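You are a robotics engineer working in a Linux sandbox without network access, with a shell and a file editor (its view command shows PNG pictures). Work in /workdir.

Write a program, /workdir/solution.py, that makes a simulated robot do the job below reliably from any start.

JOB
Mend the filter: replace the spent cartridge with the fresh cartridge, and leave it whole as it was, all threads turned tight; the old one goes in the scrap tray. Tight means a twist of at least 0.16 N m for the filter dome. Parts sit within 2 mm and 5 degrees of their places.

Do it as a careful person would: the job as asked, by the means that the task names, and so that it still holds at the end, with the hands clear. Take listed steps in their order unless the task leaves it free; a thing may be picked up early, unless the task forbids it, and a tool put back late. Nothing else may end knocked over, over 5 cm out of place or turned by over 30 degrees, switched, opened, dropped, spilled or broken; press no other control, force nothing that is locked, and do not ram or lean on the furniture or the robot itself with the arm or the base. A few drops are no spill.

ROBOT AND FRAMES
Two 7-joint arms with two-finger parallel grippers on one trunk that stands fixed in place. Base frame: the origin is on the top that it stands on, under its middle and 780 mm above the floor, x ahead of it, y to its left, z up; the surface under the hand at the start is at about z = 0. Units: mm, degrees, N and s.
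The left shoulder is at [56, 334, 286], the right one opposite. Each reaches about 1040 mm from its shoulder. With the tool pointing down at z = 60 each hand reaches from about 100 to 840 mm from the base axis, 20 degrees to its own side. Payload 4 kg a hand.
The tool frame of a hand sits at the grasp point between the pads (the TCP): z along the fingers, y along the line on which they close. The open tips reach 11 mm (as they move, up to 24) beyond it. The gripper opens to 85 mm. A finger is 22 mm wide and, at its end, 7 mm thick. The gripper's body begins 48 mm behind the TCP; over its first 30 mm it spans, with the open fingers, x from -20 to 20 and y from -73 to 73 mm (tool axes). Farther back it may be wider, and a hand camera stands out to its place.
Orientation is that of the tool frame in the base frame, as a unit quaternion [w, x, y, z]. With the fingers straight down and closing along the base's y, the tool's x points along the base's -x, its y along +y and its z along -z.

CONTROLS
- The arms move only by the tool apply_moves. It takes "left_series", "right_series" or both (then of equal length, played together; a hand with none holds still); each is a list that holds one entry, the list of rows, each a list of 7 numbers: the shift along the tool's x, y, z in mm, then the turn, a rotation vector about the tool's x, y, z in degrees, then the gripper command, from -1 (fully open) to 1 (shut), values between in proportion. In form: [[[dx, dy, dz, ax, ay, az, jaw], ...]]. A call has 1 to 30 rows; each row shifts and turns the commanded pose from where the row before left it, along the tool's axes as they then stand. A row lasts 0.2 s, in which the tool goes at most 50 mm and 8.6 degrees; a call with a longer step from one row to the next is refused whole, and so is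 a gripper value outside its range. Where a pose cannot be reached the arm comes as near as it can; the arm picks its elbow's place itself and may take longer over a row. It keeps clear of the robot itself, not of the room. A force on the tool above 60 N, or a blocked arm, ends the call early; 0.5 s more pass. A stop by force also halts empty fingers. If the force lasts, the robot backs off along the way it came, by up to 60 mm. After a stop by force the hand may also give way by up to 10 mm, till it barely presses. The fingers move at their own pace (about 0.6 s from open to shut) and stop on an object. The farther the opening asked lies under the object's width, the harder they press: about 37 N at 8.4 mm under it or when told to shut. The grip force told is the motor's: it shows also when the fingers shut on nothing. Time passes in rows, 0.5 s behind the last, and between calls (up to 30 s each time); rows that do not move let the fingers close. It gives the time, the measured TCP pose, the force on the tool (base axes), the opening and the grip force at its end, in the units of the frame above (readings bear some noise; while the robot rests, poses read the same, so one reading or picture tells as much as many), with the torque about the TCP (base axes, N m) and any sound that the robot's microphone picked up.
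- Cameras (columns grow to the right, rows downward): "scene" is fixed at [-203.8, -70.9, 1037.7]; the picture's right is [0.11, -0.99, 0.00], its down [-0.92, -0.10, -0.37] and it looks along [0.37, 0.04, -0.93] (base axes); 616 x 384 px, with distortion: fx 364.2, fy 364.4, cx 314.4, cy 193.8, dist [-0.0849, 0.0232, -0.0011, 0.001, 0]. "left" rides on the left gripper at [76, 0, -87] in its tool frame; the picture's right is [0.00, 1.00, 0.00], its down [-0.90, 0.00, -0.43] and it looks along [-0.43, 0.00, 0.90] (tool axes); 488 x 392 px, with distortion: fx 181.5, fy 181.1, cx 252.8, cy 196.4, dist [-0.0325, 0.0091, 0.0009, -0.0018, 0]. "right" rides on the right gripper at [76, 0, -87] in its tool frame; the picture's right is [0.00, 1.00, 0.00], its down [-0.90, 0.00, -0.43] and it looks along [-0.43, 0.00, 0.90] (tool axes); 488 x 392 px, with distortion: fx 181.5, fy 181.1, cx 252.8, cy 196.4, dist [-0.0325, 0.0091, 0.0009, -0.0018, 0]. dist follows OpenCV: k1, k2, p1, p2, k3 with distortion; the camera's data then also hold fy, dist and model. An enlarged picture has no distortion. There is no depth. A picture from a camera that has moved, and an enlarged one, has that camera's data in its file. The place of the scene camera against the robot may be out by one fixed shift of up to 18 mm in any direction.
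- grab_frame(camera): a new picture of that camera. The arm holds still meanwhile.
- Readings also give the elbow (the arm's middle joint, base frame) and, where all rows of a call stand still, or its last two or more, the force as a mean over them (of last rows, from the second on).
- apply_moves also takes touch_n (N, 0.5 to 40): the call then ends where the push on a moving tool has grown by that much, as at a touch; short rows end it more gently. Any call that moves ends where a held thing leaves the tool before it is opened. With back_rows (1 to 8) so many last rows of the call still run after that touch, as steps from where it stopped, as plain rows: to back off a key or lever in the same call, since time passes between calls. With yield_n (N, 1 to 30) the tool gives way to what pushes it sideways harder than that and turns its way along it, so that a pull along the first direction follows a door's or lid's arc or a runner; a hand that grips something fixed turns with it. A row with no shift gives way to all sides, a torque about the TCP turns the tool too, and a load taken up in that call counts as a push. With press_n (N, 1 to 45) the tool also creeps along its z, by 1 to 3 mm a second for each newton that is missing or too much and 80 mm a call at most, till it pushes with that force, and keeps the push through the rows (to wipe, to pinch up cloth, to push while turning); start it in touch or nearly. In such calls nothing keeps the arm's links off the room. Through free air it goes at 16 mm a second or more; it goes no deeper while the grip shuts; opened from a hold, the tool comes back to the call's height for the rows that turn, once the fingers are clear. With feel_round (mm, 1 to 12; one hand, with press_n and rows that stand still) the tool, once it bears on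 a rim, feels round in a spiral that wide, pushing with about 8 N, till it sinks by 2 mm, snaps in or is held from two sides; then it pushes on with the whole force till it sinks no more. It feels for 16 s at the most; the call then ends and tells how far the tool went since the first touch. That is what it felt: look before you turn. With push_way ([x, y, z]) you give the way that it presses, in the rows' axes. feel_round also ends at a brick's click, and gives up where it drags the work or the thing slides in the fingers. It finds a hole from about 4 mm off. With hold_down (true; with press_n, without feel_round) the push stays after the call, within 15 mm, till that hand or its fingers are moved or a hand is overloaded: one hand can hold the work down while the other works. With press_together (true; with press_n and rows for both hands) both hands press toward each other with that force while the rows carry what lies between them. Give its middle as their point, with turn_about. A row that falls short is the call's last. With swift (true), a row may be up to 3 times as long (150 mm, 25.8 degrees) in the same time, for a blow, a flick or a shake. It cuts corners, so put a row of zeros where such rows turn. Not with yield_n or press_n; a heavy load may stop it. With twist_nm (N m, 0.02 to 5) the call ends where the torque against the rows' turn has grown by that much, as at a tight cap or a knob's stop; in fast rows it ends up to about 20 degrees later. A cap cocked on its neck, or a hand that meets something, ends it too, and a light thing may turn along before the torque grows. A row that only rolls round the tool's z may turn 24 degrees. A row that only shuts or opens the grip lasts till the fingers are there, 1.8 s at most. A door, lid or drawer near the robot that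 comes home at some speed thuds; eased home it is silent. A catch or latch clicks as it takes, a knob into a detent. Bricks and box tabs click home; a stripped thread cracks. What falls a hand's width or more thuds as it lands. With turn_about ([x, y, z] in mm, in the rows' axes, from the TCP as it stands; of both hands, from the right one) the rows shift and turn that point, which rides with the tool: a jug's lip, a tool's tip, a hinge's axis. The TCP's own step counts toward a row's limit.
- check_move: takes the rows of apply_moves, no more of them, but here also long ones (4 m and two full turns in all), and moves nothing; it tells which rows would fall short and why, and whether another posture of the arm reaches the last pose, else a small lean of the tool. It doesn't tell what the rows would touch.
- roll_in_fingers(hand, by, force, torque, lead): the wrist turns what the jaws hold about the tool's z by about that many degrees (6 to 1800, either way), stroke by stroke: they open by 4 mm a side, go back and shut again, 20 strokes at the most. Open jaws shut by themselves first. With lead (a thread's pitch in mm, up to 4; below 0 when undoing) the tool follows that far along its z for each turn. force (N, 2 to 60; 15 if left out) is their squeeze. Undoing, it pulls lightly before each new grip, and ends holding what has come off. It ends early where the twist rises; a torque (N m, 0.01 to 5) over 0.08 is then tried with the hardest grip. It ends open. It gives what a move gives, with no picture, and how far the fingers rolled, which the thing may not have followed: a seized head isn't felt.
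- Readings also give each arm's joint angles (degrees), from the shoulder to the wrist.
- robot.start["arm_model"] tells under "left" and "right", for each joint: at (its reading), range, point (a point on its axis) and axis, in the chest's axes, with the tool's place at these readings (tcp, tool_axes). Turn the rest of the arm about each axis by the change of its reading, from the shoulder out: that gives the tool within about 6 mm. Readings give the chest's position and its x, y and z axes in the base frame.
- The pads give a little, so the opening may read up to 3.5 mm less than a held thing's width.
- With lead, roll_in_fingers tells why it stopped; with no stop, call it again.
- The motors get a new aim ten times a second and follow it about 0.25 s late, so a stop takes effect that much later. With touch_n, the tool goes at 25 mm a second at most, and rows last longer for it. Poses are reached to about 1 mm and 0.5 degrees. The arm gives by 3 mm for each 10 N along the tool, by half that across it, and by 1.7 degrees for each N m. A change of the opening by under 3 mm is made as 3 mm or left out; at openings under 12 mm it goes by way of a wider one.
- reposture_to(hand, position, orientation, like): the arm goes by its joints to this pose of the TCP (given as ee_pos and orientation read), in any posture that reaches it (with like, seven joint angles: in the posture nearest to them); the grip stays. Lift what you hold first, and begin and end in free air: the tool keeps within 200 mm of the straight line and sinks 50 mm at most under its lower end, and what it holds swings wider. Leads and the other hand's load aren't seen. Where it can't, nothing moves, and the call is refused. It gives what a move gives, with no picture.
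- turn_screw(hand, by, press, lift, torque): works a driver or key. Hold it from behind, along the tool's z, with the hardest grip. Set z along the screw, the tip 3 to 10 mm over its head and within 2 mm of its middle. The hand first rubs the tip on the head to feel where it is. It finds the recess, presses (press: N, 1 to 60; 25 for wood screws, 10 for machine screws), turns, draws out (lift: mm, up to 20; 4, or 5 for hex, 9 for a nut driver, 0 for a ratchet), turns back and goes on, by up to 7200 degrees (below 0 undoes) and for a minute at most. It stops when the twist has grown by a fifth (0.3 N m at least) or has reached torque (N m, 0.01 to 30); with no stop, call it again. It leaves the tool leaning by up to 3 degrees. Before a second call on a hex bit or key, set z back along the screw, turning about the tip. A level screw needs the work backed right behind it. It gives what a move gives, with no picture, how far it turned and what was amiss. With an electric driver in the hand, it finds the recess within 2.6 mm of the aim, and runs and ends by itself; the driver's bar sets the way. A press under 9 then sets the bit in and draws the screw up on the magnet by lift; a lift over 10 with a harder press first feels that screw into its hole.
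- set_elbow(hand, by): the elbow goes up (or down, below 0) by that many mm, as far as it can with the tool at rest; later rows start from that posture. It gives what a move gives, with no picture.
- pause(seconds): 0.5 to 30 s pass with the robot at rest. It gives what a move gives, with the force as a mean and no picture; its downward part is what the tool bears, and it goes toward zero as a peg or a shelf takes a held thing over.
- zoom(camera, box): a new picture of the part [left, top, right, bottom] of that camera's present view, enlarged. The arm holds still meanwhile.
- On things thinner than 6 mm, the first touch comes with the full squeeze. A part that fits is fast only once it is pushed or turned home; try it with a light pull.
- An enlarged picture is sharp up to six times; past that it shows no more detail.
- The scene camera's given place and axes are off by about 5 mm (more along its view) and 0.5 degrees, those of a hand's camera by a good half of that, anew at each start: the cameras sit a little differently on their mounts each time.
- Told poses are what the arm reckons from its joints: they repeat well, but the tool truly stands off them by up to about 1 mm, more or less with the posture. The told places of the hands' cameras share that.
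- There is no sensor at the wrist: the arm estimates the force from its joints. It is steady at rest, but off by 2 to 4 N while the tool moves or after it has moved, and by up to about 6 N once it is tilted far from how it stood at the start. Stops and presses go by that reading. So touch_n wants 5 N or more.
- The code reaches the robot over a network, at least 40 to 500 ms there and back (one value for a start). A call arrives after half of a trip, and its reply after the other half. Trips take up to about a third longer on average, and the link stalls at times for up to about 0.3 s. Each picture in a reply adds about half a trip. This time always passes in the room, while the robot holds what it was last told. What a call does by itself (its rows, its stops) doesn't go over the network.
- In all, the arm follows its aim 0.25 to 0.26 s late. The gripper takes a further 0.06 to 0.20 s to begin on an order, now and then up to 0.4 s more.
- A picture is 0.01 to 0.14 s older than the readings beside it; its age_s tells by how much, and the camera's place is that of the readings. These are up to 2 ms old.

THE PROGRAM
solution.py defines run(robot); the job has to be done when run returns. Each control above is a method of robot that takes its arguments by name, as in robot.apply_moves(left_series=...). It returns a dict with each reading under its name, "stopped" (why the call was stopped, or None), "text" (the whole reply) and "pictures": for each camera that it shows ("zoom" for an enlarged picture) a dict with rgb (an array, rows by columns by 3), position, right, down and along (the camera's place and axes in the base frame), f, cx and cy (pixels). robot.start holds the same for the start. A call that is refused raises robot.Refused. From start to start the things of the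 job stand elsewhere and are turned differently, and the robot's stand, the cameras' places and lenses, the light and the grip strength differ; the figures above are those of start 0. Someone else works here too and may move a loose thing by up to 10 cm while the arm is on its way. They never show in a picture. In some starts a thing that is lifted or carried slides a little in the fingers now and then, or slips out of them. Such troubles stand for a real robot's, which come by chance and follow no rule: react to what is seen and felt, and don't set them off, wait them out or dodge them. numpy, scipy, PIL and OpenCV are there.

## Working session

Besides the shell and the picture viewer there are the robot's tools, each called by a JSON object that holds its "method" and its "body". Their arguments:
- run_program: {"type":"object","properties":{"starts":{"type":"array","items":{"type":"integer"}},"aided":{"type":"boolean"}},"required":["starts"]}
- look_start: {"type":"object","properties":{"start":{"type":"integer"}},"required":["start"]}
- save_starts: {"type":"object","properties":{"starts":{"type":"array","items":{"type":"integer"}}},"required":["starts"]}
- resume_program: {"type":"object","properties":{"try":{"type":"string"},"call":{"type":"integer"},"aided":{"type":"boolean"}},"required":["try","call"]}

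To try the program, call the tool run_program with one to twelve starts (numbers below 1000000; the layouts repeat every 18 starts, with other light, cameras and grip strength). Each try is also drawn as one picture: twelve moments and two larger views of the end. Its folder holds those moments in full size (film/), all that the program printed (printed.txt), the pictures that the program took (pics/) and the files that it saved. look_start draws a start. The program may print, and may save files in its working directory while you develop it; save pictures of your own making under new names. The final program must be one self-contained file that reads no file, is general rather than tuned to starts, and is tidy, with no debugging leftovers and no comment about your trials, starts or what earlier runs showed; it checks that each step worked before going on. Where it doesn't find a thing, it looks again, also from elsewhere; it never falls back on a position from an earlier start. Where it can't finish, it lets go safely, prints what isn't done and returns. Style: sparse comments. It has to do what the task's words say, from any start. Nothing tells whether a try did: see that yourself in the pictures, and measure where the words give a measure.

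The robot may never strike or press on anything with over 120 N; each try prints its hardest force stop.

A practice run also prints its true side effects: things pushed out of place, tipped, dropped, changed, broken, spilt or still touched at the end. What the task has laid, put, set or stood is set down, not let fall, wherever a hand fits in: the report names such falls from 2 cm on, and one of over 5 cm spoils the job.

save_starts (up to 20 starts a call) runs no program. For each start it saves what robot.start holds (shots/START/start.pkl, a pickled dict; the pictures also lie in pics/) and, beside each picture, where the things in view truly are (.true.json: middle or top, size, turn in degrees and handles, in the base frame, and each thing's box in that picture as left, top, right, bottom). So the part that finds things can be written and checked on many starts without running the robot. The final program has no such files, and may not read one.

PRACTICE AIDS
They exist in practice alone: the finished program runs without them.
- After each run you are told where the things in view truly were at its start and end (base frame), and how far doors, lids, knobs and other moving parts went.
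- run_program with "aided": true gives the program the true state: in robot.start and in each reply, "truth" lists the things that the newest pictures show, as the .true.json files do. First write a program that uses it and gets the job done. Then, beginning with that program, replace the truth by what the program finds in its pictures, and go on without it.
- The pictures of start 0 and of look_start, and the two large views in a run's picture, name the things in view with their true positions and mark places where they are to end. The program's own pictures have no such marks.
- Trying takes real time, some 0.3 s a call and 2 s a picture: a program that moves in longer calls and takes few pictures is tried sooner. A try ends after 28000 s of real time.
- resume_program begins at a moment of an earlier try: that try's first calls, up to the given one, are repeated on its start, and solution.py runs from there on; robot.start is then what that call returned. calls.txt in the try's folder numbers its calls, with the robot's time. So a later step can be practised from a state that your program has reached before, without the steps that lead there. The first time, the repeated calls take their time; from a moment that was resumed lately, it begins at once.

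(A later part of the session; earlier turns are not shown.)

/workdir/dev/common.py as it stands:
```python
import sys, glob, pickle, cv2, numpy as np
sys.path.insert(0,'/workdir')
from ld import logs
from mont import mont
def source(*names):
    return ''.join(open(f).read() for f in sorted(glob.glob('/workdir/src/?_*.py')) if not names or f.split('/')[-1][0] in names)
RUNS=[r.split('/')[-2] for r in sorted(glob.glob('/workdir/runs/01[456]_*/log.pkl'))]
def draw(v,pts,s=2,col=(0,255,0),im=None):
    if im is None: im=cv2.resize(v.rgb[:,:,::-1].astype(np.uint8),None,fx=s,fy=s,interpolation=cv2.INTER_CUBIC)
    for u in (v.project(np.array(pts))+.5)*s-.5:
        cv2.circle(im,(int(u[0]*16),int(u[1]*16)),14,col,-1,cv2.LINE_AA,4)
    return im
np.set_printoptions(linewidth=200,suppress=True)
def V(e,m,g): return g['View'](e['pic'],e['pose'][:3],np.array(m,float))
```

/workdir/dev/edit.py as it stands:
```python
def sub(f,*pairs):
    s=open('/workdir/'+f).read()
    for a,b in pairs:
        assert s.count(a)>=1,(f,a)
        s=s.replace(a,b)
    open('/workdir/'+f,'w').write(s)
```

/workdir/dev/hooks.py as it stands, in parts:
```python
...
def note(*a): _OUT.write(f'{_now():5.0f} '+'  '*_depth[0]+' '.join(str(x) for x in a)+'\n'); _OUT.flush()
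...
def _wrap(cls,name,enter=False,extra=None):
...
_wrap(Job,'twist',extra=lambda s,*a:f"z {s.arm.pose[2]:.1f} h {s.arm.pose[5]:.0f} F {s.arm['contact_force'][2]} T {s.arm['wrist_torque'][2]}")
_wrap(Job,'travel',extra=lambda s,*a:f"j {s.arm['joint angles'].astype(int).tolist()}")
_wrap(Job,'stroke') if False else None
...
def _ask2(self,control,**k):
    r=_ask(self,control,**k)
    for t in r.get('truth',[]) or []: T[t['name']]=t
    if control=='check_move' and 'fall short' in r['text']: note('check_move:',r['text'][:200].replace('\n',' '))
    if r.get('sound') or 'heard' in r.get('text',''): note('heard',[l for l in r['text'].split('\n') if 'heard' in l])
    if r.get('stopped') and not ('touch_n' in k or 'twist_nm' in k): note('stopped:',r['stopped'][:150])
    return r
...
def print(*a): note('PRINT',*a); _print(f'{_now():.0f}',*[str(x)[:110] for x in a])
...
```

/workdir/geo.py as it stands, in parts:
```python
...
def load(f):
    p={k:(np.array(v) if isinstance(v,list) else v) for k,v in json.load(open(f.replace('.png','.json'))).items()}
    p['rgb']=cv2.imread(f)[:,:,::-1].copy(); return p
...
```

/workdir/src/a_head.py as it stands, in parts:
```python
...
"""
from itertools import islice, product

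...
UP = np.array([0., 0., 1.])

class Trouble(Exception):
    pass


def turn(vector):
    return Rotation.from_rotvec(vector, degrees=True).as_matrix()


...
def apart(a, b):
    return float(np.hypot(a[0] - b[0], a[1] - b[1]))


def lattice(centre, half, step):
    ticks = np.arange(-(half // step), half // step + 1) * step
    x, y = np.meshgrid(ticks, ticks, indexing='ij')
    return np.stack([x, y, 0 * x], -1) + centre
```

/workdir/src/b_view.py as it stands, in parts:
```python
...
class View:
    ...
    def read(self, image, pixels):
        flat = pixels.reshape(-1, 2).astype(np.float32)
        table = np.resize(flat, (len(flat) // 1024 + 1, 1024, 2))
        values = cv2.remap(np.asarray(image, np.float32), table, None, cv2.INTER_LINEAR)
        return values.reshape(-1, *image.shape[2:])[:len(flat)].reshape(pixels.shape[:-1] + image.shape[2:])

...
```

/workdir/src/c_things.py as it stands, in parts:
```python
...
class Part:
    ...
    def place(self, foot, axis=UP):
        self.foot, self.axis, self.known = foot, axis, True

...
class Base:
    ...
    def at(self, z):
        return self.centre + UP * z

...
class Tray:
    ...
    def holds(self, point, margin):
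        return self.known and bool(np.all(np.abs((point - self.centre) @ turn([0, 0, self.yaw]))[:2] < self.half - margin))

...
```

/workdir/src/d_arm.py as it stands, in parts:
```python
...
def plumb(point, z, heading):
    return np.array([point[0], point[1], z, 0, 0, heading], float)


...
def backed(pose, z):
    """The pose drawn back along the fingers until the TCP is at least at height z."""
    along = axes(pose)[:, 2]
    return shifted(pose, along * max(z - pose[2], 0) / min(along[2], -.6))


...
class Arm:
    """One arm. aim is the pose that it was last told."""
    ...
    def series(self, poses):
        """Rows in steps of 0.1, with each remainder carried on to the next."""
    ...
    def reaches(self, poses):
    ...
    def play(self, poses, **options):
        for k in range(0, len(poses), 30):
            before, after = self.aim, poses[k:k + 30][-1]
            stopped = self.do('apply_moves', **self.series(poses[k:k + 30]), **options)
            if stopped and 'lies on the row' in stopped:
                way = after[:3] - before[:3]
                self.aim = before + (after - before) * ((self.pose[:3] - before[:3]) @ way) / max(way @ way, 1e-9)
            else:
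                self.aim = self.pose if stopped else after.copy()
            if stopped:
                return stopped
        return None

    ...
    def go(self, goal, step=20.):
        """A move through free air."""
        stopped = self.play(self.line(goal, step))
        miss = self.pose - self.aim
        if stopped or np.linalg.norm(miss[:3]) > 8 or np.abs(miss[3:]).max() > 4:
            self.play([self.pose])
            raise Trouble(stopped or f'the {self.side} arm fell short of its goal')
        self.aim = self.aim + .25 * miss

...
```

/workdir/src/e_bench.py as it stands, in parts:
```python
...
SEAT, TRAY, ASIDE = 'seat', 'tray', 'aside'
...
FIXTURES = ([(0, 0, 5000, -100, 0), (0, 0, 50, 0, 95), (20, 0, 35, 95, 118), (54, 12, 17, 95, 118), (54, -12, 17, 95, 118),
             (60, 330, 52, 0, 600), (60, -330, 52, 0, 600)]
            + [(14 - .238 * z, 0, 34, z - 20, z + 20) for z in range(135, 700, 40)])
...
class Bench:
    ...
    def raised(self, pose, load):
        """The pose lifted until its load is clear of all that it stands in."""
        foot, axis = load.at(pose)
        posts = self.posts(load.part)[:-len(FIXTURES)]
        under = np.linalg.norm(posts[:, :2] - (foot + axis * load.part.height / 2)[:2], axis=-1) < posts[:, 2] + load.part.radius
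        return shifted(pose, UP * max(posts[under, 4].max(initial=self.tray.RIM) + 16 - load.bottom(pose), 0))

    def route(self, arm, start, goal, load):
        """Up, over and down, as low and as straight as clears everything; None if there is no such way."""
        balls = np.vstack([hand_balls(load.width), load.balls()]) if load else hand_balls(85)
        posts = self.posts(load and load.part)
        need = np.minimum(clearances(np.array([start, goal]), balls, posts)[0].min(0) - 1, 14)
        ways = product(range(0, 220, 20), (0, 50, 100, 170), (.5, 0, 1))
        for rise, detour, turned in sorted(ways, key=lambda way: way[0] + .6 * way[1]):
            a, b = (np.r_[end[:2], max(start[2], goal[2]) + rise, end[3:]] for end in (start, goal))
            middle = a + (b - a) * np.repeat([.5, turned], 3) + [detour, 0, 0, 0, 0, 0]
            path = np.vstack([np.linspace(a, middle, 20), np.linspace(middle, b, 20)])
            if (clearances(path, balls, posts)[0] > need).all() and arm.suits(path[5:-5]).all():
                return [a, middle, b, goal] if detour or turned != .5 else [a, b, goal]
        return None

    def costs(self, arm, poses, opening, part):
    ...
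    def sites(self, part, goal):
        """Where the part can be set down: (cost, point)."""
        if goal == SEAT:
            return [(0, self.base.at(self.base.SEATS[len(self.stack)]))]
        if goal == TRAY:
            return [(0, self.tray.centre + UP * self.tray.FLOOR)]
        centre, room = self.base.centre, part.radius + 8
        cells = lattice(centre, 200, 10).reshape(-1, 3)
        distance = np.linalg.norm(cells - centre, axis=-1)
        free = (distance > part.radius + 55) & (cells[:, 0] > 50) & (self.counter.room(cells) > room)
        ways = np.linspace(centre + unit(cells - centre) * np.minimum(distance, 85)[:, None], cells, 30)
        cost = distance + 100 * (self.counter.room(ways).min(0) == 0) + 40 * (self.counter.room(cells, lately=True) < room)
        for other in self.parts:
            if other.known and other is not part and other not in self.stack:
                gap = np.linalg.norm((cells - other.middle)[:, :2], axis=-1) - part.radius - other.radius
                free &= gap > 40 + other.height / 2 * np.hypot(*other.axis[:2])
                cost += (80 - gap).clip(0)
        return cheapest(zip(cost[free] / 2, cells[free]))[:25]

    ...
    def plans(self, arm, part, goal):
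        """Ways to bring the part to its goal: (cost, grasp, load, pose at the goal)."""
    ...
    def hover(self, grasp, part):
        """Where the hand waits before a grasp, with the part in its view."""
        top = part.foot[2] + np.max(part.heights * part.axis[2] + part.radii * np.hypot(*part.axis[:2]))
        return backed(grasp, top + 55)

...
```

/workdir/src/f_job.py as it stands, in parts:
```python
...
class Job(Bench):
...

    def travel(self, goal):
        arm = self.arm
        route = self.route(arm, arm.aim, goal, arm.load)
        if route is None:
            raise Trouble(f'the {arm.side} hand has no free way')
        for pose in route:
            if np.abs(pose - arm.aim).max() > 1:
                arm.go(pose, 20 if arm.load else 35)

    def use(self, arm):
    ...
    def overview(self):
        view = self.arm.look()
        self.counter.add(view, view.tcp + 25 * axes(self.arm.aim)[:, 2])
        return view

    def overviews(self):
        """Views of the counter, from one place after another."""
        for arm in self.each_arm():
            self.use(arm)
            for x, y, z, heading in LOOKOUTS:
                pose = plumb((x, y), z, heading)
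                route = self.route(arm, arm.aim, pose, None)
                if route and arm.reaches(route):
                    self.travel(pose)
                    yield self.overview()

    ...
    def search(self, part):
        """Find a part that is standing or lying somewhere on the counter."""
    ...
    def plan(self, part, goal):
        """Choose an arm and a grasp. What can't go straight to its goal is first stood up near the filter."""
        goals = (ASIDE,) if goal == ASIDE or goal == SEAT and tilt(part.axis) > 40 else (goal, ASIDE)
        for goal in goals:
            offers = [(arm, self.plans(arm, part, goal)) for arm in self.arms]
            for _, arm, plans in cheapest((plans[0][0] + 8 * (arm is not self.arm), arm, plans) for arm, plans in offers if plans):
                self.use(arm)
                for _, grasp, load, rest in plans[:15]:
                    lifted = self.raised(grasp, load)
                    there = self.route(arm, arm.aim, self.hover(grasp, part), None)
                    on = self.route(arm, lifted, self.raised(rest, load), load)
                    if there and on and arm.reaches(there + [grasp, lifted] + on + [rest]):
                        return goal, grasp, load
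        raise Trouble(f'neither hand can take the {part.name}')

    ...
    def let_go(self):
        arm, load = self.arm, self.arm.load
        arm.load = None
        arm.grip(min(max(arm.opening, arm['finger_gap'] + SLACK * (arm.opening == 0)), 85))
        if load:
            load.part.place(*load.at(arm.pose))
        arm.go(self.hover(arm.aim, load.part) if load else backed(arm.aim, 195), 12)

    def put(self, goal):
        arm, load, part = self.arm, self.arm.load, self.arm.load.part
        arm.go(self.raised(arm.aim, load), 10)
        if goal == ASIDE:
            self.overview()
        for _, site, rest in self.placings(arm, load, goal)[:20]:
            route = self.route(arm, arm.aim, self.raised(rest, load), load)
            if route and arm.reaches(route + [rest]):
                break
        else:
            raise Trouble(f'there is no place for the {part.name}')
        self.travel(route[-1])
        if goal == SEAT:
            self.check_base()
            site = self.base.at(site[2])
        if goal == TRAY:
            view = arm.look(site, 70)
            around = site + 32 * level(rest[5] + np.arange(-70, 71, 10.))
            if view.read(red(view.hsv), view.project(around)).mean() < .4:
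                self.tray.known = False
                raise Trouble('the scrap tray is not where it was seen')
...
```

```bash
cd /workdir && grep -n "PRINT" runs/020_start32/log.txt | head -3; awk '$1>=270 && $1<=398' runs/020_start32/log.txt | cut -c1-220 | tail -40; echo; grep -n -B14 -A14 "PRINT Setback" runs/020_start0/log.txt | cut -c1-200
```

```text
105:  395 PRINT Setback: the right arm fell short of its goal
108:  397 PRINT Setback: apply_moves was refused: row 1 steps farther than a row can; nothing moved
111:  399 PRINT Setback: apply_moves was refused: row 1 steps farther than a row can; nothing moved
  286   > plan brass aside
  286   < plan = (aside, [117.5, -4.5, 111.0, 0.0, 0.0, 9.4], load(slant 0 foot [ 0.  0. 34.])) 
  290   - travel [117.5, -4.5, 156.0, 0.0, 0.0, 9.4] = None j [45, 21, -43, 119, 19, 46, -91]
  291   - check_base = (0.22, 0.13) 0.96 [117.3, -4.5, 0.0] -90.1 TRUE yaw -90.0
  293   - sight brass [117.5, -4.5, 77.0] [0.0, 0.0, 1.0] True = (0.84, [117.1, -4.7, 77.0], [0.0, 0.0, 1.0]) TRUE mid [117.0, -5.0, 89.0] tilt 0 foot_z 77.0
  302   - feel [117.1, -4.7, 111.0, 0.0, 0.0, 9.4] 10 5 = False [116.9, -4.2, 110.6, -0.3, 0.1, 9.5] F [-0.2, 0.3, 2.3]
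  312   - check_base = (0.06, -0.11) 0.95 [117.3, -4.5, 0.0] -90.2 TRUE yaw -90.0
  314 < take = aside 
  314 > put aside
  321   - travel [187.3, -34.5, 78.0, 0.0, 0.0, -3.7] = None j [43, 28, -30, 126, 28, 30, -98]
  322   - look_in_hand = None load(slant -0 foot [-0.  -0.  35.8]) foot [187.0, -34.0, 41.9] TRUE mid [187.0, -34.0, 56.0] tilt 0 foot_z 44.0
  322   > lower [187.3, -34.5, 0.0] -3.68 aside
  330     - feel [187.3, -34.5, 57.8, 0.0, 0.0, -3.7] 8 5 = False [188.0, -34.2, 58.2, -0.2, -0.2, -3.4] F [-0.9, 0.3, 2.0]
  338     - feel [187.3, -34.5, 25.8, 0.0, 0.0, -3.7] 6 2.50 = True [186.8, -35.1, 33.7, 0.0, 0.0, -3.7] F [-0.7, -0.5, 2.6]
  339     - look_in_hand = None load(slant -0 foot [-0.  -0.  35.4]) foot [186.8, -35.1, -1.7] TRUE mid [187.0, -35.0, 12.0] tilt 0 foot_z 0.0
  339   > let_go
  344   - sight brass [186.8, -35.1, -1.7] [-0.0, 0.0, 1.0] = (0.87, [186.6, -35.4, 0.0], [0.0, 0.0, 1.0]) TRUE mid [187.0, -35.0, 12.0] tilt 0 foot_z 0.0
  344 > take spent tray
  344   > plan spent tray
  344   < plan = (tray, [117.3, -4.5, 78.0, 0.0, 0.0, -0.5], load(slant 0 foot [ 0.  0. 56.])) 
  347   - travel [117.3, -4.5, 139.0, 0.0, 0.0, -0.5] = None j [49, 22, -39, 120, 20, 43, -102]
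  348   - check_base = (0.35, 0.09) 0.95 [117.0, -4.4, 0.0] -90.1 TRUE yaw -90.0
  350   - sight spent [117.3, -4.5, 22.0] [0.0, 0.0, 1.0] True = (0.81, [116.9, -4.6, 22.0], [0.0, 0.0, 1.0]) TRUE mid [117.0, -5.0, 53.0] tilt 0 foot_z 22.0
  361   - feel [116.9, -4.6, 78.0, 0.0, 0.0, -0.5] 10 5 = False [117.1, -4.8, 77.8, -0.1, -0.0, -0.2] F [-0.6, 0.2, 2.0]
  367   - check_base = (0.37, 0.07) 0.88 [117.4, -4.2, 0.0] -90.0 TRUE yaw -90.0
  369 < take = tray 
  369 > put tray
  374   - travel [87.1, 203.4, 100.0, 0.0, 0.0, 46.7] = None j [63, 50, -42, 83, 36, 60, -68]
  377   - look_in_hand = None load(slant 0 foot [ 0.  -0.  57.5]) foot [87.4, 202.4, 42.9] TRUE mid [88.0, 202.0, 76.0] tilt 0 foot_z 45.0
  377   > lower [87.1, 203.4, 4.0] 46.69 tray
  384     - feel [87.1, 203.4, 83.5, 0.0, -0.0, 46.7] 8 5 = False [87.1, 203.3, 83.4, -0.1, 0.0, 46.7] F [0.0, -0.3, 1.9]
  389     - feel [87.1, 203.4, 51.5, 0.0, -0.0, 46.7] 6 2.50 = True [86.6, 203.2, 60.0, -0.1, 0.0, 46.7] F [-0.3, 0.7, 1.6]
  391     - look_in_hand = None load(slant 0 foot [ 0.  -0.  57.4]) foot [86.7, 203.2, 2.6] TRUE mid [87.0, 203.0, 35.0] tilt 0 foot_z 4.0
  391   > let_go
  395 PRINT Setback: the right arm fell short of its goal
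  395 > recover
  395   > let_go
  397 PRINT Setback: apply_moves was refused: row 1 steps farther than a row can; nothing moved
  397 > recover
  397   > let_go

113-  342   > plan fresh seat
114-  346     - travel [130.0, 0.0, 300.0, 0.0, 0.0, 0.0] = None j [38, 8, -44, 101, 6, 72, -84]
115-  353     - swing (450, -470, 380) (-20, 14, 0, 74, 0, 92) = None j [-20, 13, -1, 77, 0, 89, 19] [450.0, -470.5, 379.9, 0.0, 0.0, 0.1]
116-  360     - swing (150, 0, 380) (70, 5, 0, 88, 0, 87) = None j [70, 3, -3, 89, 0, 86, -74] [149.7, 0.1, 379.5, -0.2, 0.0, -0.0]
117-  360     > calibrate
118-  364       - travel [116.8, -4.4, 290.0, 0.0, 0.0, -109.8] = None j [66, 6, -15, 103, 1, 70, 27]
119-  367       - travel [116.8, -4.4, 185.0, 0.0, 0.0, -109.8] = None j [70, 14, -12, 115, 4, 50, 25]
120-  372       - travel [116.8, -4.4, 185.0, 0.0, 0.0, -19.8] = None j [81, 13, 1, 116, 0, 50, -59]
121-  376       - travel [116.8, -4.4, 185.0, 0.0, 0.0, 70.2] = None j [96, 13, 19, 116, -5, 50, -144]
122-  378       - travel [116.8, -4.4, 290.0, 0.0, 0.0, 70.2] = None j [96, 5, 18, 104, -1, 70, -147]
123-  379     mount left [-1.8, -0.1, 1.4, -0.0, 0.4, 0.2] 0.90 [117.4, -4.0, 0.0] -90.4
124-  379   < plan = (seat, [44.1, -78.7, 55.7, 0.0, 15.0, -91.7], load(slant -15 foot [12.2  0.  54.4])) 
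125-  389   - travel [43.6, -95.2, 117.0, 0.0, 15.0, -91.7] = None j [89, 38, -3, 90, 1, 65, -2]
126-  390   - sight fresh [44.2, -76.4, 0.0] [-0.0, 0.0, 1.0] False = (0.00, [44.2, -76.4, 0.0], [-0.0, 0.0, 1.0]) TRUE mid [-16.0, -107.0, 31.0] tilt 0 foot_z 0.0
127:  390 PRINT Setback: the fresh cartridge is not where it was seen
128-  390 > recover
129-  390   > let_go
130-  393   > take_stock
131-  395     - travel [117.4, -4.0, 195.0, 0.0, 0.0, -69.7] = None j [80, 12, 0, 115, 0, 51, -9]
132-  396     - check_base = (0.07, -0.10) 0.98 [117.5, -4.0, 0.0] -90.4 TRUE yaw -90.0
133-  398     - sight fresh [117.5, -4.0, 22.0] [0.0, 0.0, 1.0] = (0.29, [118.7, -11.4, 22.0], [0.0, 0.0, 1.0]) TRUE mid [-16.0, -107.0, 31.0] tilt 0 foot_z 0.0
134-  398 > search fresh
135-  402   - travel [130.0, 0.0, 300.0, 0.0, 0.0, 0.0] = None j [80, 5, 3, 102, 0, 72, -77]
136-  405   - sight fresh [-14.2, -103.8, 0.0] [0.0, 0.0, 1.0] = (0.69, [-15.1, -104.8, 0.0], [0.0, 0.0, 1.0]) TRUE mid [-16.0, -107.0, 31.0] tilt 0 foot_z 0.0
137-  407   - sight fresh [-130.2, -250.3, 0.0] [0.0, 0.0, 1.0] = (0.27, [-106.4, -235.6, 18.0], [0.0, 0.0, 1.0]) TRUE mid [-16.0, -107.0, 31.0] tilt 0 foot_z 0.0
138-  408   - sight fresh [248.3, -10.3, 0.0] [0.0, 0.0, 1.0] = (0.22, [248.9, -10.8, 0.0], [0.0, 0.0, 1.0]) TRUE mid [-16.0, -107.0, 31.0] tilt 0 foot_z 0.0
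139-  408 > take fresh seat
140-  408   > plan fresh seat
141-  408   < plan = (seat, [-15.1, -104.8, 56.0, 0.0, 0.0, -119.2], load(slant 0 foot [ 0.  0. 56.])) 
```

```bash
cd /workdir && tail -32 runs/020_start32/calls.txt | cut -c1-400 | head -14; grep -n "travel\|swing" runs/020_start32/log.txt | cut -c1-140
```

```text
269 389.3 s apply_moves
270 390.6 s pause
271 390.8 s zoom
272 392.2 s apply_moves
273 394.0 s apply_moves
274 394.9 s apply_moves
275 395.9 s apply_moves
276 397.2 s apply_moves
277 398.3 s apply_moves
278 399.2 s apply_moves
279 400.4 s apply_moves
280 401.3 s apply_moves
281 402.4 s apply_moves
282 403.3 s apply_moves
2:    9   - swing (450, 470, 380) (-20, 14, 0, 74, 0, 92) = None j [-18, 13, 1, 77, 0, 89, 20] [450.0, 470.5, 380.1, 0.0, -0.1, -0.1]
3:   22   - swing (150, 0, 380) (70, 5, 0, 88, 0, 87) = None j [67, 4, -8, 89, 0, 86, -74] [150.2, -0.4, 379.8, 0.1, 0.1, 0.1]
4:   25   - travel [130.0, 0.0, 300.0, 0.0, 0.0, 0.0] = None j [68, 5, -10, 102, 0, 72, -78]
7:   37     - travel [119.2, -6.6, 290.0, 0.0, 0.0, -60.9] = None j [71, 4, -8, 104, 1, 70, -141]
8:   40     - travel [119.2, -6.6, 185.0, 0.0, 0.0, -60.9] = None j [76, 12, -3, 118, 1, 49, -141]
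9:   45     - travel [119.2, -6.6, 185.0, 0.0, 0.0, 29.1] = None j [62, 13, -19, 117, 5, 50, -57]
10:   50     - travel [119.2, -6.6, 185.0, 0.0, 0.0, 119.1] = None j [49, 15, -36, 116, 12, 51, 25]
11:   53     - travel [119.2, -6.6, 290.0, 0.0, 0.0, 119.1] = None j [44, 6, -38, 104, 4, 70, 34]
13:   60   - travel [117.0, -4.4, 195.0, 0.0, 0.0, 79.5] = None j [51, 14, -34, 115, 9, 52, -11]
16:   67   - travel [130.0, 0.0, 300.0, 0.0, 0.0, 0.0] = None j [53, 6, -27, 101, 3, 72, -81]
19:   73   - travel [117.2, -4.5, 195.0, 0.0, 0.0, -0.0] = None j [56, 13, -27, 115, 8, 52, -88]
24:   86   - travel [117.0, -4.6, 195.0, 0.0, 0.0, -60.5] = None j [65, 12, -16, 116, 4, 52, -145]
54:  235   - travel [116.8, -4.3, 199.0, 0.0, 0.0, -0.4] = None j [43, 16, -44, 115, 13, 53, -94]
62:  263   - travel [177.5, 85.5, 127.0, 0.0, 0.0, 23.8] = None j [46, 36, -41, 103, 30, 51, -78]
73:  290   - travel [117.5, -4.5, 156.0, 0.0, 0.0, 9.4] = None j [45, 21, -43, 119, 19, 46, -91]
80:  321   - travel [187.3, -34.5, 78.0, 0.0, 0.0, -3.7] = None j [43, 28, -30, 126, 28, 30, -98]
91:  347   - travel [117.3, -4.5, 139.0, 0.0, 0.0, -0.5] = None j [49, 22, -39, 120, 20, 43, -102]
98:  374   - travel [87.1, 203.4, 100.0, 0.0, 0.0, 46.7] = None j [63, 50, -42, 83, 36, 60, -68]
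```

```bash
cd /workdir && cat > solution.py <<'E'
def run(robot):
    print(robot.start['text'][:1500])
E
```

```text
(no output)
```

{"method": "resume_program", "body": {"try": "020_start32", "call": 273}}

```text
start 32: the program ran to its end; ended at 394 s after 0 calls; force stops 0; side effects: none; picture: runs/021_start32/film.png
truly, at the start (base frame, mm): fresh cartridge middle [197.0, -129.0, 31.0], turned -110.0 degrees; filter dome middle [117.0, -5.0, 79.0], turned -90.0 degrees; filter scrap top [87.0, 200.0, 4.0], turned -90.0 degrees; measuring jug middle [560.0, 220.0, 73.0], turned 78.0 degrees; filter leaflet middle [357.0, -245.0, 115.0], turned -90.0 degrees; rinsing bowl middle [320.0, 220.0, 40.0], turned -90.0 degrees; cleaner plug middle [648.0, -350.0, 150.0], turned -90.0 degrees; kitchen scale middle [335.0, 15.0, 9.0], turned -86.0 degrees; funnel middle [555.0, 10.0, 63.0], turned -65.0 degrees; kitchen scale tare button middle [253.0, -46.0, 19.0], slid to -0.0 (shut 0.0, open 2.0); cleaner lid middle [498.0, -500.0, 124.0], turned to -0.0 degrees (shut 0.0, open 95.0); cleaner cord middle [616.0, -377.0, 36.0]; scrap tray middle [87.0, 200.0, 14.0], turned -90.0 degrees; tarry glass downstem middle [238.0, -404.0, 8.0], turned -97.0 degrees; ultrasonic cleaner middle [490.0, -500.0, 61.0], turned -90.0 degrees
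truly, at the end (base frame, mm): fresh cartridge middle [197.0, -129.0, 31.0], turned -110.0 degrees; brass screen middle [187.0, -35.0, 12.0], turned -103.0 degrees; filter dome middle [177.0, 86.0, 59.0], turned 119.0 degrees; spent cartridge middle [87.0, 203.0, 35.0], turned -43.0 degrees; filter scrap top [87.0, 200.0, 4.0], turned -90.0 degrees; scrap tray middle [87.0, 200.0, 14.0], turned -90.0 degrees; filter base middle [117.0, 6.0, 19.0], turned -90.0 degrees; rinsing bowl middle [320.0, 220.0, 40.0], turned -90.0 degrees; kitchen scale tare button middle [253.0, -46.0, 19.0], slid to -0.0 (shut 0.0, open 2.0); kitchen scale middle [335.0, 15.0, 9.0], turned -86.0 degrees; cartridge stand middle [97.0, -175.0, 9.0], turned -90.0 degrees; measuring jug middle [560.0, 220.0, 73.0], turned 78.0 degrees
truly, parts that move: kitchen scale tare button slides from 0 (shut) to 2 (open) mm: -0 at the start, -0 to -0 on the way, -0 at the end; cleaner lid turns from 0 (shut) to 95 (open) degrees: -0 at the start, -0 to -0 on the way, -0 at the end; top desk drawer unit drawer slides from 0 (shut) to 405 (open) mm: 0 at the start, 0 to 0 on the way, 0 at the end
time_s: 394.0
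left_ee_pos: [450.0, 470.3, 380.3]
left_orientation: [0.0, 1.0, -0.001, 0.001]
left_contact_force: [0.1, -0.9, 1.4]
left_wrist_torque: [0.16, -0.12, -0.04]
left_finger_gap: 85.2
left_grip_force: 0.0
left_joint angles: [-18.9, 13.7, 1.5, 77.2, -0.4, 89.1, 20.5]
left_elbow: [152.9, 367.1, 695.0]
right_ee_pos: [86.7, 203.4, 101.5]
right_orientation: [0.0, 0.918, 0.396, 0.001]
right_contact_force: [-1.2, 0.3, -1.2]
right_wrist_torque: [0.04, -0.16, -0.05]
right_finger_gap: 48.4
right_grip_force: 0.0
right_joint angles: [64.0, 49.9, -42.9, 83.5, 36.6, 61.1, -68.0]
right_elbow: [207.1, -45.9, 559.8]
right hand out of reach, approached as far as the arm can: row 5 (row 5: the arm would meet the other arm; short by 12.0 mm and 0.0 degrees)
right joints allow a turn about the tool's z of: [150.0, 0.0]
chest position: [-0.0, 0.2, 285.6]
chest axes: [[1.0, 0.0, 0.0], [0.0, 1.0, 0.0], [0.0, 0.0, 1.0]]
```

```bash
cd /workdir && cat > solution.py <<'E'
def run(robot):
    def show(tag,r):
        print(tag,r['right_ee_pos'],r['stopped'],[l[:150] for l in r['text'].split('\n') if 'reach' in l or 'short' in l], [k for k in r if 'left' not in k and 'right' not in k] if tag=='start' else '')
    show('start',robot.start)
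    show('still',robot.apply_moves(right_series=[[[0,0,0,0,0,0,-.13]]]))
    show('up40',robot.apply_moves(right_series=[[[0,0,-20,0,0,0,-.13]]*2]))
    show('down10',robot.apply_moves(right_series=[[[0,0,10,0,0,0,-.13]]]))
    show('still',robot.apply_moves(right_series=[[[0,0,0,0,0,0,-.13]]]))
    for rows in ([[0,0,-60,0,0,0,-.13]],[[0,0,-15,0,0,0,-.13]],[[0,0,-15,0,0,0,-.13],[0,0,-45,0,0,0,-.13],[0,0,-100,0,0,0,-.13]]):
        print(robot.check_move(right_series=[rows])['text'][:400])
E
```

```text
(no output)
```

{"method": "resume_program", "body": {"try": "020_start32", "call": 273}}

```text
start 32: the program ran to its end; ended at 398 s after 7 calls; force stops 0; side effects: none; picture: runs/022_start32/film.png
truly, at the start (base frame, mm): fresh cartridge middle [197.0, -129.0, 31.0], turned -110.0 degrees; filter dome middle [117.0, -5.0, 79.0], turned -90.0 degrees; filter scrap top [87.0, 200.0, 4.0], turned -90.0 degrees; measuring jug middle [560.0, 220.0, 73.0], turned 78.0 degrees; filter leaflet middle [357.0, -245.0, 115.0], turned -90.0 degrees; rinsing bowl middle [320.0, 220.0, 40.0], turned -90.0 degrees; cleaner plug middle [648.0, -350.0, 150.0], turned -90.0 degrees; kitchen scale middle [335.0, 15.0, 9.0], turned -86.0 degrees; funnel middle [555.0, 10.0, 63.0], turned -65.0 degrees; kitchen scale tare button middle [253.0, -46.0, 19.0], slid to -0.0 (shut 0.0, open 2.0); cleaner lid middle [498.0, -500.0, 124.0], turned to -0.0 degrees (shut 0.0, open 95.0); cleaner cord middle [616.0, -377.0, 36.0]; scrap tray middle [87.0, 200.0, 14.0], turned -90.0 degrees; tarry glass downstem middle [238.0, -404.0, 8.0], turned -97.0 degrees; ultrasonic cleaner middle [490.0, -500.0, 61.0], turned -90.0 degrees
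truly, at the end (base frame, mm): fresh cartridge middle [197.0, -129.0, 31.0], turned -110.0 degrees; brass screen middle [187.0, -35.0, 12.0], turned -103.0 degrees; filter dome middle [177.0, 86.0, 59.0], turned 119.0 degrees; spent cartridge middle [87.0, 203.0, 35.0], turned -43.0 degrees; filter scrap top [87.0, 200.0, 4.0], turned -90.0 degrees; scrap tray middle [87.0, 200.0, 14.0], turned -90.0 degrees; filter base middle [117.0, 6.0, 19.0], turned -90.0 degrees; rinsing bowl middle [320.0, 220.0, 40.0], turned -90.0 degrees; kitchen scale tare button middle [253.0, -46.0, 19.0], slid to -0.0 (shut 0.0, open 2.0); kitchen scale middle [335.0, 15.0, 9.0], turned -86.0 degrees; cartridge stand middle [97.0, -175.0, 9.0], turned -90.0 degrees; measuring jug middle [560.0, 220.0, 73.0], turned 78.0 degrees
truly, parts that move: kitchen scale tare button slides from 0 (shut) to 2 (open) mm: -0 at the start, -0 to -0 on the way, -0 at the end; cleaner lid turns from 0 (shut) to 95 (open) degrees: -0 at the start, -0 to -0 on the way, -0 at the end
start [86.7, 203.4, 101.5] None ['right hand out of reach, approached as far as the arm can: row 5 (row 5: the arm would meet the other arm; short by 12.0 mm and 0.0 degrees)'] ['stopped', 'text', 'time_s', 'chest position', 'chest axes', 'pictures', 'arm_model']
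still [86.7, 203.3, 101.2] None [] 
up40 [86.8, 203.3, 102.5] None ['right hand out of reach, approached as far as the arm can: row 1 (row 1: the arm would meet the other arm; short by 19.0 mm and 0.0 degrees)'] 
down10 [86.6, 202.5, 92.3] None [] 
still [86.8, 202.7, 92.5] None [] 
right hand would fall short: row 1 (row 1: the arm would meet the other arm; short by 50.0 mm and 0.0 degrees; no clear posture reaches the last pose from here; it does with the tool turned by [10.0, 11.0, 0.0] degrees about the base axes)
right hand would fall short: row 1 (row 1: the arm would meet the other arm; short by 6.0 mm and 0.0 degrees; no clear posture reaches the last pose from here; it does with the tool turned by [10.0, 11.0, 0.0] degrees about the base axes)
right hand would fall short: row 1, 2, 3 (row 1: the arm would meet the other arm; short by 6.0 mm and 0.0 degrees; another posture of the arm reaches the last pose)
```

```bash
cd /workdir && grep -h "> lower.*tray" runs/02*/log.txt runs/019*/log.txt; cat src/a_head.py src/b_view.py src/c_things.py src/d_arm.py > solution.py; cat >> solution.py <<'E'
import re
def run(robot):
    robot.start['pictures']={'right':robot.grab_frame(camera='right')['pictures']['right']}
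    arm=Arm(robot,'right')
    for xy in ((87,200),(87,230),(87,170),(150,230)):
        out=[]
        for h in range(-60,241,20):
            poses=[plumb((150,100),70,arm.aim[5]),plumb((150,100),70,(h+arm.aim[5])/2),plumb((150,100),70,h),plumb(xy,60,h)]+[plumb(xy,z,h) for z in range(80,400,20)]
            t=robot.check_move(**arm.series(poses))['text']
            m=re.search(r'fall short: row (\d+)[^(]*\(row \d+: ([^;]*)',t)
            out.append(f"{h}:{60+20*(int(m[1])-4)}{'' if 'other arm' in m[2] else '*'}" if m else f'{h}:ok')
        print(xy,' '.join(out))
E
```

```text
  326   > lower [85.3, 206.2, 4.0] -13.10 tray
  341   > lower [82.1, 204.6, 4.0] -12.77 tray
  394   > lower [82.8, 199.2, 4.0] 37.12 tray
  377   > lower [87.1, 203.4, 4.0] 46.69 tray
  330   > lower [89.6, 200.5, 4.0] 46.40 tray
  381   > lower [82.2, 204.7, 4.0] -12.78 tray
  373   > lower [87.9, 198.5, 4.0] 36.57 tray
```

{"method": "resume_program", "body": {"try": "020_start32", "call": 273}}

```text
start 32: the program ran to its end; ended at 408 s after 65 calls; force stops 0; side effects: none; picture: runs/023_start32/film.png
truly, at the start (base frame, mm): fresh cartridge middle [197.0, -129.0, 31.0], turned -110.0 degrees; filter dome middle [117.0, -5.0, 79.0], turned -90.0 degrees; filter scrap top [87.0, 200.0, 4.0], turned -90.0 degrees; measuring jug middle [560.0, 220.0, 73.0], turned 78.0 degrees; filter leaflet middle [357.0, -245.0, 115.0], turned -90.0 degrees; rinsing bowl middle [320.0, 220.0, 40.0], turned -90.0 degrees; cleaner plug middle [648.0, -350.0, 150.0], turned -90.0 degrees; kitchen scale middle [335.0, 15.0, 9.0], turned -86.0 degrees; funnel middle [555.0, 10.0, 63.0], turned -65.0 degrees; kitchen scale tare button middle [253.0, -46.0, 19.0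], slid to -0.0 (shut 0.0, open 2.0); cleaner lid middle [498.0, -500.0, 124.0], turned to -0.0 degrees (shut 0.0, open 95.0); cleaner cord middle [616.0, -377.0, 36.0]; scrap tray middle [87.0, 200.0, 14.0], turned -90.0 degrees; tarry glass downstem middle [238.0, -404.0, 8.0], turned -97.0 degrees; ultrasonic cleaner middle [490.0, -500.0, 61.0], turned -90.0 degrees
truly, at the end (base frame, mm): fresh cartridge middle [197.0, -129.0, 31.0], turned -110.0 degrees; brass screen middle [187.0, -35.0, 12.0], turned -103.0 degrees; filter dome middle [177.0, 86.0, 59.0], turned 119.0 degrees; spent cartridge middle [87.0, 203.0, 35.0], turned -43.0 degrees; filter scrap top [87.0, 200.0, 4.0], turned -90.0 degrees; scrap tray middle [87.0, 200.0, 14.0], turned -90.0 degrees; filter base middle [117.0, 6.0, 19.0], turned -90.0 degrees; rinsing bowl middle [320.0, 220.0, 40.0], turned -90.0 degrees; kitchen scale tare button middle [253.0, -46.0, 19.0], slid to -0.0 (shut 0.0, open 2.0); kitchen scale middle [335.0, 15.0, 9.0], turned -86.0 degrees; cartridge stand middle [97.0, -175.0, 9.0], turned -90.0 degrees; measuring jug middle [560.0, 220.0, 73.0], turned 78.0 degrees
truly, parts that move: kitchen scale tare button slides from 0 (shut) to 2 (open) mm: -0 at the start, -0 to -0 on the way, -0 at the end; cleaner lid turns from 0 (shut) to 95 (open) degrees: -0 at the start, -0 to -0 on the way, -0 at the end
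(87, 200) -60:ok -40:ok -20:ok 0:200 20:200 40:ok 60:60 80:60* 100:60* 120:60* 140:60 160:ok 180:200 200:200 220:ok 240:ok
(87, 230) -60:60* -40:80 -20:60* 0:60* 20:60* 40:60* 60:60 80:60* 100:60* 120:60* 140:60 160:60* 180:60* 200:60* 220:60* 240:140
(87, 170) -60:ok -40:ok -20:ok 0:ok 20:ok 40:ok 60:ok 80:ok 100:180 120:ok 140:ok 160:ok 180:ok 200:ok 220:ok 240:ok
(150, 230) -60:ok -40:ok -20:ok 0:ok 20:ok 40:ok 60:220 80:ok 100:60* 120:60* 140:60* 160:60* 180:100 200:ok 220:220 240:220
```

```bash
cd /workdir && cat dev/t14.py; grep -h -A12 '"scrap tray"' start0/pics/000_scene*.json shots/0/pics/*scene.true.json 2>/dev/null | tr -d ' \n' | cut -c1-400; python - <<'E'
import sys; sys.path.insert(0,'dev')
from edit import sub
sub('src/a_head.py',("from itertools import","from contextlib import suppress\nfrom itertools import"),
("""class Trouble(Exception):
    pass
""","""class Trouble(Exception):
    pass


class OutOfReach(Trouble):
    pass
"""))
sub('src/d_arm.py',("""            if stopped and 'lies on the row' in stopped:
""","""            if 'out of reach' in self.reply['text']:
                self.aim = self.pose
                if np.abs(after - self.aim).max() > 3:
                    raise OutOfReach(f'the {self.side} arm fell short of its goal')
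            elif stopped and 'lies on the row' in stopped:
"""),
("""            self.play([self.pose])
            raise Trouble(stopped or f'the {self.side} arm fell short of its goal')""",
"""            raise Trouble(stopped or f'the {self.side} arm is held back')"""))
sub('src/e_bench.py',("""             (60, 330, 52, 0, 600), (60, -330, 52, 0, 600)]""","""             (60, 330, 55, 0, 600), (60, -330, 55, 0, 600), (56, 334, 75, 190, 400), (56, -334, 75, 190, 400)]"""),
("""    def route(self, arm, start, goal, load):
        \"\"\"Up, over and down, as low and as straight as clears everything; None if there is no such way.\"\"\"""",
"""    def routes(self, arm, start, goal, load):
        \"\"\"Ways up, over and down that clear everything, the lowest and straightest first.\"\"\""""),
("""        ways = product(range(0, 220, 20), (0, 50, 100, 170), (.5, 0, 1))
        for rise, detour, turned in sorted(ways, key=lambda way: way[0] + .6 * way[1]):
            a, b = (np.r_[end[:2], max(start[2], goal[2]) + rise, end[3:]] for end in (start, goal))""",
"""        ways = product(range(0, 220, 20), (0, 50, 100, 170), (False, True), (.5, 0, 1))
        for rise, detour, sloped, turned in sorted(ways, key=lambda way: way[0] + .6 * way[1]):
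            a, b = (np.r_[end[:2], rise + (end[2] if sloped else max(start[2], goal[2])), end[3:]] for end in (start, goal))"""),
("""                return [a, middle, b, goal] if detour or turned != .5 else [a, b, goal]
        return None
""","""                yield [a, middle, b, goal] if detour or turned != .5 else [a, b, goal]
"""),
("""            return [(0, self.tray.centre + UP * self.tray.FLOOR)]""",
"""            cells = lattice(self.tray.centre + UP * self.tray.FLOOR, 12, 12).reshape(-1, 3)
            return [(apart(cell, self.tray.centre) / 4, cell) for cell in cells]"""))
sub('src/f_job.py',("""    def travel(self, goal):
        arm = self.arm
        route = self.route(arm, arm.aim, goal, arm.load)
        if route is None:
            raise Trouble(f'the {arm.side} hand has no free way')
        for pose in route:
            if np.abs(pose - arm.aim).max() > 1:
                arm.go(pose, 20 if arm.load else 35)
""","""    def try_travel(self, goal, *onward):
        \"\"\"Go to the goal if there is a way there, and from there through the onward poses.\"\"\"
        arm = self.arm
        for route in islice(self.routes(arm, arm.aim, goal, arm.load), 8):
            if arm.reaches(route + list(onward)):
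                for pose in route:
                    if np.abs(pose - arm.aim).max() > 1:
                        arm.go(pose, 20 if arm.load else 35)
                return True
        return False

    def travel(self, goal):
        if not self.try_travel(goal):
            raise Trouble(f'the {self.arm.side} hand has no free way')
"""),
("""                pose = plumb((x, y), z, heading)
                route = self.route(arm, arm.aim, pose, None)
                if route and arm.reaches(route):
                    self.travel(pose)
                    yield self.overview()""","""                if self.try_travel(plumb((x, y), z, heading)):
                    yield self.overview()"""),
("""                    there = self.route(arm, arm.aim, self.hover(grasp, part), None)
                    on = self.route(arm, lifted, self.raised(rest, load), load)
""","""                    there = next(self.routes(arm, arm.aim, self.hover(grasp, part), None), None)
                    on = next(self.routes(arm, lifted, self.raised(rest, load), load), None)
"""),
("""        arm.go(self.hover(arm.aim, load.part) if load else backed(arm.aim, 195), 12)
""","""        with suppress(OutOfReach):
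            arm.go(self.hover(arm.aim, load.part) if load else backed(arm.aim, 195), 12)
"""),
("""            route = self.route(arm, arm.aim, self.raised(rest, load), load)
            if route and arm.reaches(route + [rest]):
                break
        else:
            raise Trouble(f'there is no place for the {part.name}')
        self.travel(route[-1])
""","""            if self.try_travel(self.raised(rest, load), rest, backed(rest, rest[2] + 75)):
                break
        else:
            raise Trouble(f'there is no place for the {part.name}')
"""))
sub('dev/hooks.py',("_wrap(Job,'travel',","_wrap(Job,'try_travel',"),("    if r.get('sound')","    if 'out of reach' in r.get('text',''): note('OUT OF REACH',[l for l in r['text'].split('\\n') if 'out of reach' in l])\n    if r.get('sound')"))
E
```

```text
from common import *
import time
exec(source()); G=globals()
class R: start=pickle.load(open('/workdir/shots/0/start.pkl','rb'))
FR=[(44,-76),(192,-173),(0,-254),(30,-85),(167,-206),(176,-174),(181,148),(168,-108),(120,-260),(28,-241),(5,-205),(23,-240),(177,-117),(172,-173),(197,-129),(-4,-247),(167,-115),(187,-33)]
M=pickle.load(open('mounts.pkl','rb'))
e=logs('016_start19')[0]; v=V(e,M['016_start19'],G)
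for k,F in enumerate(FR):
    j=Job(R); j.base.centre=np.array([117.,-5,0]); j.base.yaw=90; j.base.known=True; j.restack(); j.tray.find(v,j.base); j.counter.add(v,v.tcp-25*UP)
    j.fresh.place(np.array([*F,0.])); r,l=j.arms; t0=time.time()
    if k==0: print(j.tray.centre,j.tray.half,j.stroke(r),j.stroke(l))
    s=f'{k} {F}'
    j.threaded=False; j.restack()
    for part,goal in ((j.dome,ASIDE),(j.screen,ASIDE),(j.spent,TRAY),(j.fresh,SEAT),(j.screen,SEAT),(j.dome,SEAT)):
        o=cheapest((ps[0][0]+8*(a is l),a,ps[0][1:]) for a in (r,l) for ps in [j.plans(a,part,goal)] if ps)
        if not o: s+=' NONE'; break
        c,arm,p=o[0]; pass
        if arm is l: r,l=l,r
        g,load,rest=p
        if part in j.stack: j.stack.pop()
        way=j.route(arm,j.raised(g,load),j.raised(rest,load),load)
        if part is j.fresh: s+=f' | {part.name[:2]} {arm.side[0]} {g[4]:.0f}/{g[5]:.0f}>{rest[5]:.0f}'+(f' {rest[:2].round()}' if goal==ASIDE else '')+(f' z{way[0][2]:.0f}'+'d'*(len(way)-3) if way else ' NOWAY')
        if part is j.fresh:
            w=j.route(arm,plumb((117,-5),290,0),j.hover(g,part),None); s+=f' {np.round(w,0).tolist() if w else None} {np.round(way,0).tolist() if way else None}'
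        part.place(*load.at(rest))
        if goal==SEAT: j.stack.append(part)
    print(s,f'{time.time()-t0:.1f}s')
```

```bash
cd /workdir && sed -i 's/backed(rest, rest\[2\] + 75)/backed(rest, rest[2] + 90)/' src/f_job.py && python - <<'E'
import json,glob
for f in glob.glob('shots/*/pics/*.true.json')[:30]:
    d=json.load(open(f)); d=d if isinstance(d,list) else d.get('things',d)
    t=[t for t in d if t['name'] in('scrap tray','filter scrap')]
    if len(t)==2: print(t); break
E
python - <<'E'
s=open('/workdir/dev/t14.py').read()
s=s.replace("way=j.route(arm,j.raised(g,load),j.raised(rest,load),load)","way=next(j.routes(arm,j.raised(g,load),j.raised(rest,load),load),None)")
s=s.replace("w=j.route(arm,plumb((117,-5),290,0),j.hover(g,part),None); s+=f' {np.round(w,0).tolist() if w else None} {np.round(way,0).tolist() if way else None}'","w=next(j.routes(arm,plumb((117,-5),290,0),j.hover(g,part),None),None); s+=f' {[int(p[2]) for p in w] if w else None}'")
s=s.replace("if part is j.fresh: s+=f' | ","if part is j.fresh or (part is j.spent and k<2): s+=f' | ").replace("if goal==ASIDE","if goal!=SEAT")
open('/workdir/dev/t14.py','w').write(s)
E
cd dev && python t14.py
```

```text
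[{'name': 'filter scrap', 'top': [87.0, 200.0, 4.0], 'size': [114.0, 84.0], 'yaw': -90.0}, {'name': 'scrap tray', 'centre': [87.0, 200.0, 14.0], 'size': [120.0, 90.0, 28.0], 'yaw': -90.0, 'tilt': 0, 'foot_top_z': [0.0, 28.0], 'box': [238, 167, 289, 215]}]
[ 86.69999695 204.5          0.        ] [63. 45.] (np.float64(-60.503948884035594), np.float64(119.4960511159644)) (np.float64(-109.79930050990731), np.float64(70.20069949009269))
0 (44, -76) | sp r 15/-11>-13 [ 89. 204.] z110 | fr l 15/-52>-10 z110d [290, 290, 117] 3.2s
1 (192, -173) | sp r 15/9>-13 [ 89. 204.] z110 | fr l 0/-65>-10 z110 [290, 290, 117] 3.1s
2 (0, -254) | fr l 15/-225>-10 z110d [290, 290, 290, 117] 3.0s
3 (30, -85) | fr l 0/-84>-10 z110d [290, 290, 117] 2.9s
4 (167, -206) | fr l 0/-38>-10 z190 [290, 290, 117] 3.0s
5 (176, -174) | fr l 0/-37>-10 z110 [290, 290, 117] 2.8s
6 (181, 148) | fr r 0/-5>9 z110 [290, 290, 117] 2.9s
7 (168, -108) | fr r 0/-6>9 z110 [290, 290, 117] 3.0s
8 (120, -260) | fr l 15/46>-10 z110 [290, 290, 117] 2.8s
9 (28, -241) | fr l 15/-243>-10 z110 [290, 290, 117] 2.8s
10 (5, -205) | fr l 15/-165>-10 z100d [290, 203, 117, 117] 2.8s
11 (23, -240) | fr l 15/-223>-10 NOWAY [310, 310, 310, 117] 4.3s
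12 (177, -117) | fr r 0/-19>9 z110 [290, 290, 117] 3.0s
13 (172, -173) | fr l 0/-27>-10 z110 [290, 290, 117] 2.8s
14 (197, -129) | fr r 0/-65>9 z110 [290, 290, 117] 3.1s
15 (-4, -247) | fr l 15/-196>-10 z100d [290, 290, 290, 117] 3.4s
16 (167, -115) | fr r 0/-7>9 z110 [290, 290, 117] 3.3s
17 (187, -33) | fr r 0/-14>9 z110 [290, 290, 117] 3.5s
```

```bash
cd /workdir && python - <<'E'
import sys; sys.path.insert(0,'dev')
from edit import sub
sub('src/e_bench.py',("""self.tray.FLOOR, 12, 12).reshape(-1, 3)
            return [(apart(cell, self.tray.centre) / 4, cell) for cell in cells]""","""self.tray.FLOOR, 22, 11).reshape(-1, 3)
            return [(apart(cell, self.tray.centre) / 5, cell) for cell in cells if self.tray.holds(cell, 30)]"""))
s=open('/workdir/dev/t14.py').read()
s=s.replace("        part.place(*load.at(rest))","""        if part is j.fresh and not way:
            s+=str([(int(c),int(g[4]),int(g[5]),int(r[5]),next(j.routes(arm,j.raised(g,ld),j.raised(r,ld),ld),None) is not None) for c,g,ld,r in j.plans(arm,part,goal)[:10]])
        part.place(*load.at(rest))""")
open('/workdir/dev/t14.py','w').write(s)
E
cd dev && python t14.py
```

```text
[ 86.69999695 204.5          0.        ] [63. 45.] (np.float64(-60.503948884035594), np.float64(119.4960511159644)) (np.float64(-109.79930050990731), np.float64(70.20069949009269))
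0 (44, -76) | sp r 0/9>57 [ 87. 182.] z110 | fr l 15/-52>-10 z110d [290, 290, 117] 3.2s
1 (192, -173) | sp r 0/9>57 [ 87. 182.] z110 | fr l 0/-65>-10 z110 [290, 290, 117] 3.4s
2 (0, -254) | fr l 15/-225>-10 z110d [290, 290, 290, 117] 3.7s
3 (30, -85) | fr l 0/-84>-10 z110d [290, 290, 117] 3.9s
4 (167, -206) | fr l 0/-38>-10 z190 [290, 290, 117] 3.8s
5 (176, -174) | fr l 0/-37>-10 z110 [290, 290, 117] 3.6s
6 (181, 148) | fr r 0/-5>9 z110 [290, 290, 117] 3.4s
7 (168, -108) | fr r 0/-6>9 z110 [290, 290, 117] 3.6s
8 (120, -260) | fr l 15/46>-10 z110 [290, 290, 117] 3.3s
9 (28, -241) | fr l 15/-243>-10 z110 [290, 290, 117] 3.4s
10 (5, -205) | fr l 15/-165>-10 z100d [290, 203, 117, 117] 3.5s
11 (23, -240) | fr l 15/-223>-10 NOWAY [310, 310, 310, 117][(54, 15, -223, -9, False), (55, 15, -233, -9, True), (56, 15, -243, -9, True), (59, 15, -213, -9, False), (93, 15, -203, -9, True), (99, 30, -213, 40, False), (101, 30, -223, 40, False), (101, 30, -203, 40, False), (104, 30, -233, 40, False), (110, 30, -193, 40, False)] 17.4s
12 (177, -117) | fr r 0/-19>9 z110 [290, 290, 117] 3.2s
13 (172, -173) | fr l 0/-27>-10 z110 [290, 290, 117] 3.0s
14 (197, -129) | fr r 0/-65>9 z110 [290, 290, 117] 3.3s
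15 (-4, -247) | fr l 15/-196>-10 z100d [290, 290, 290, 117] 3.0s
16 (167, -115) | fr r 0/-7>9 z110 [290, 290, 117] 3.2s
17 (187, -33) | fr r 0/-14>9 z110 [290, 290, 117] 3.6s
```

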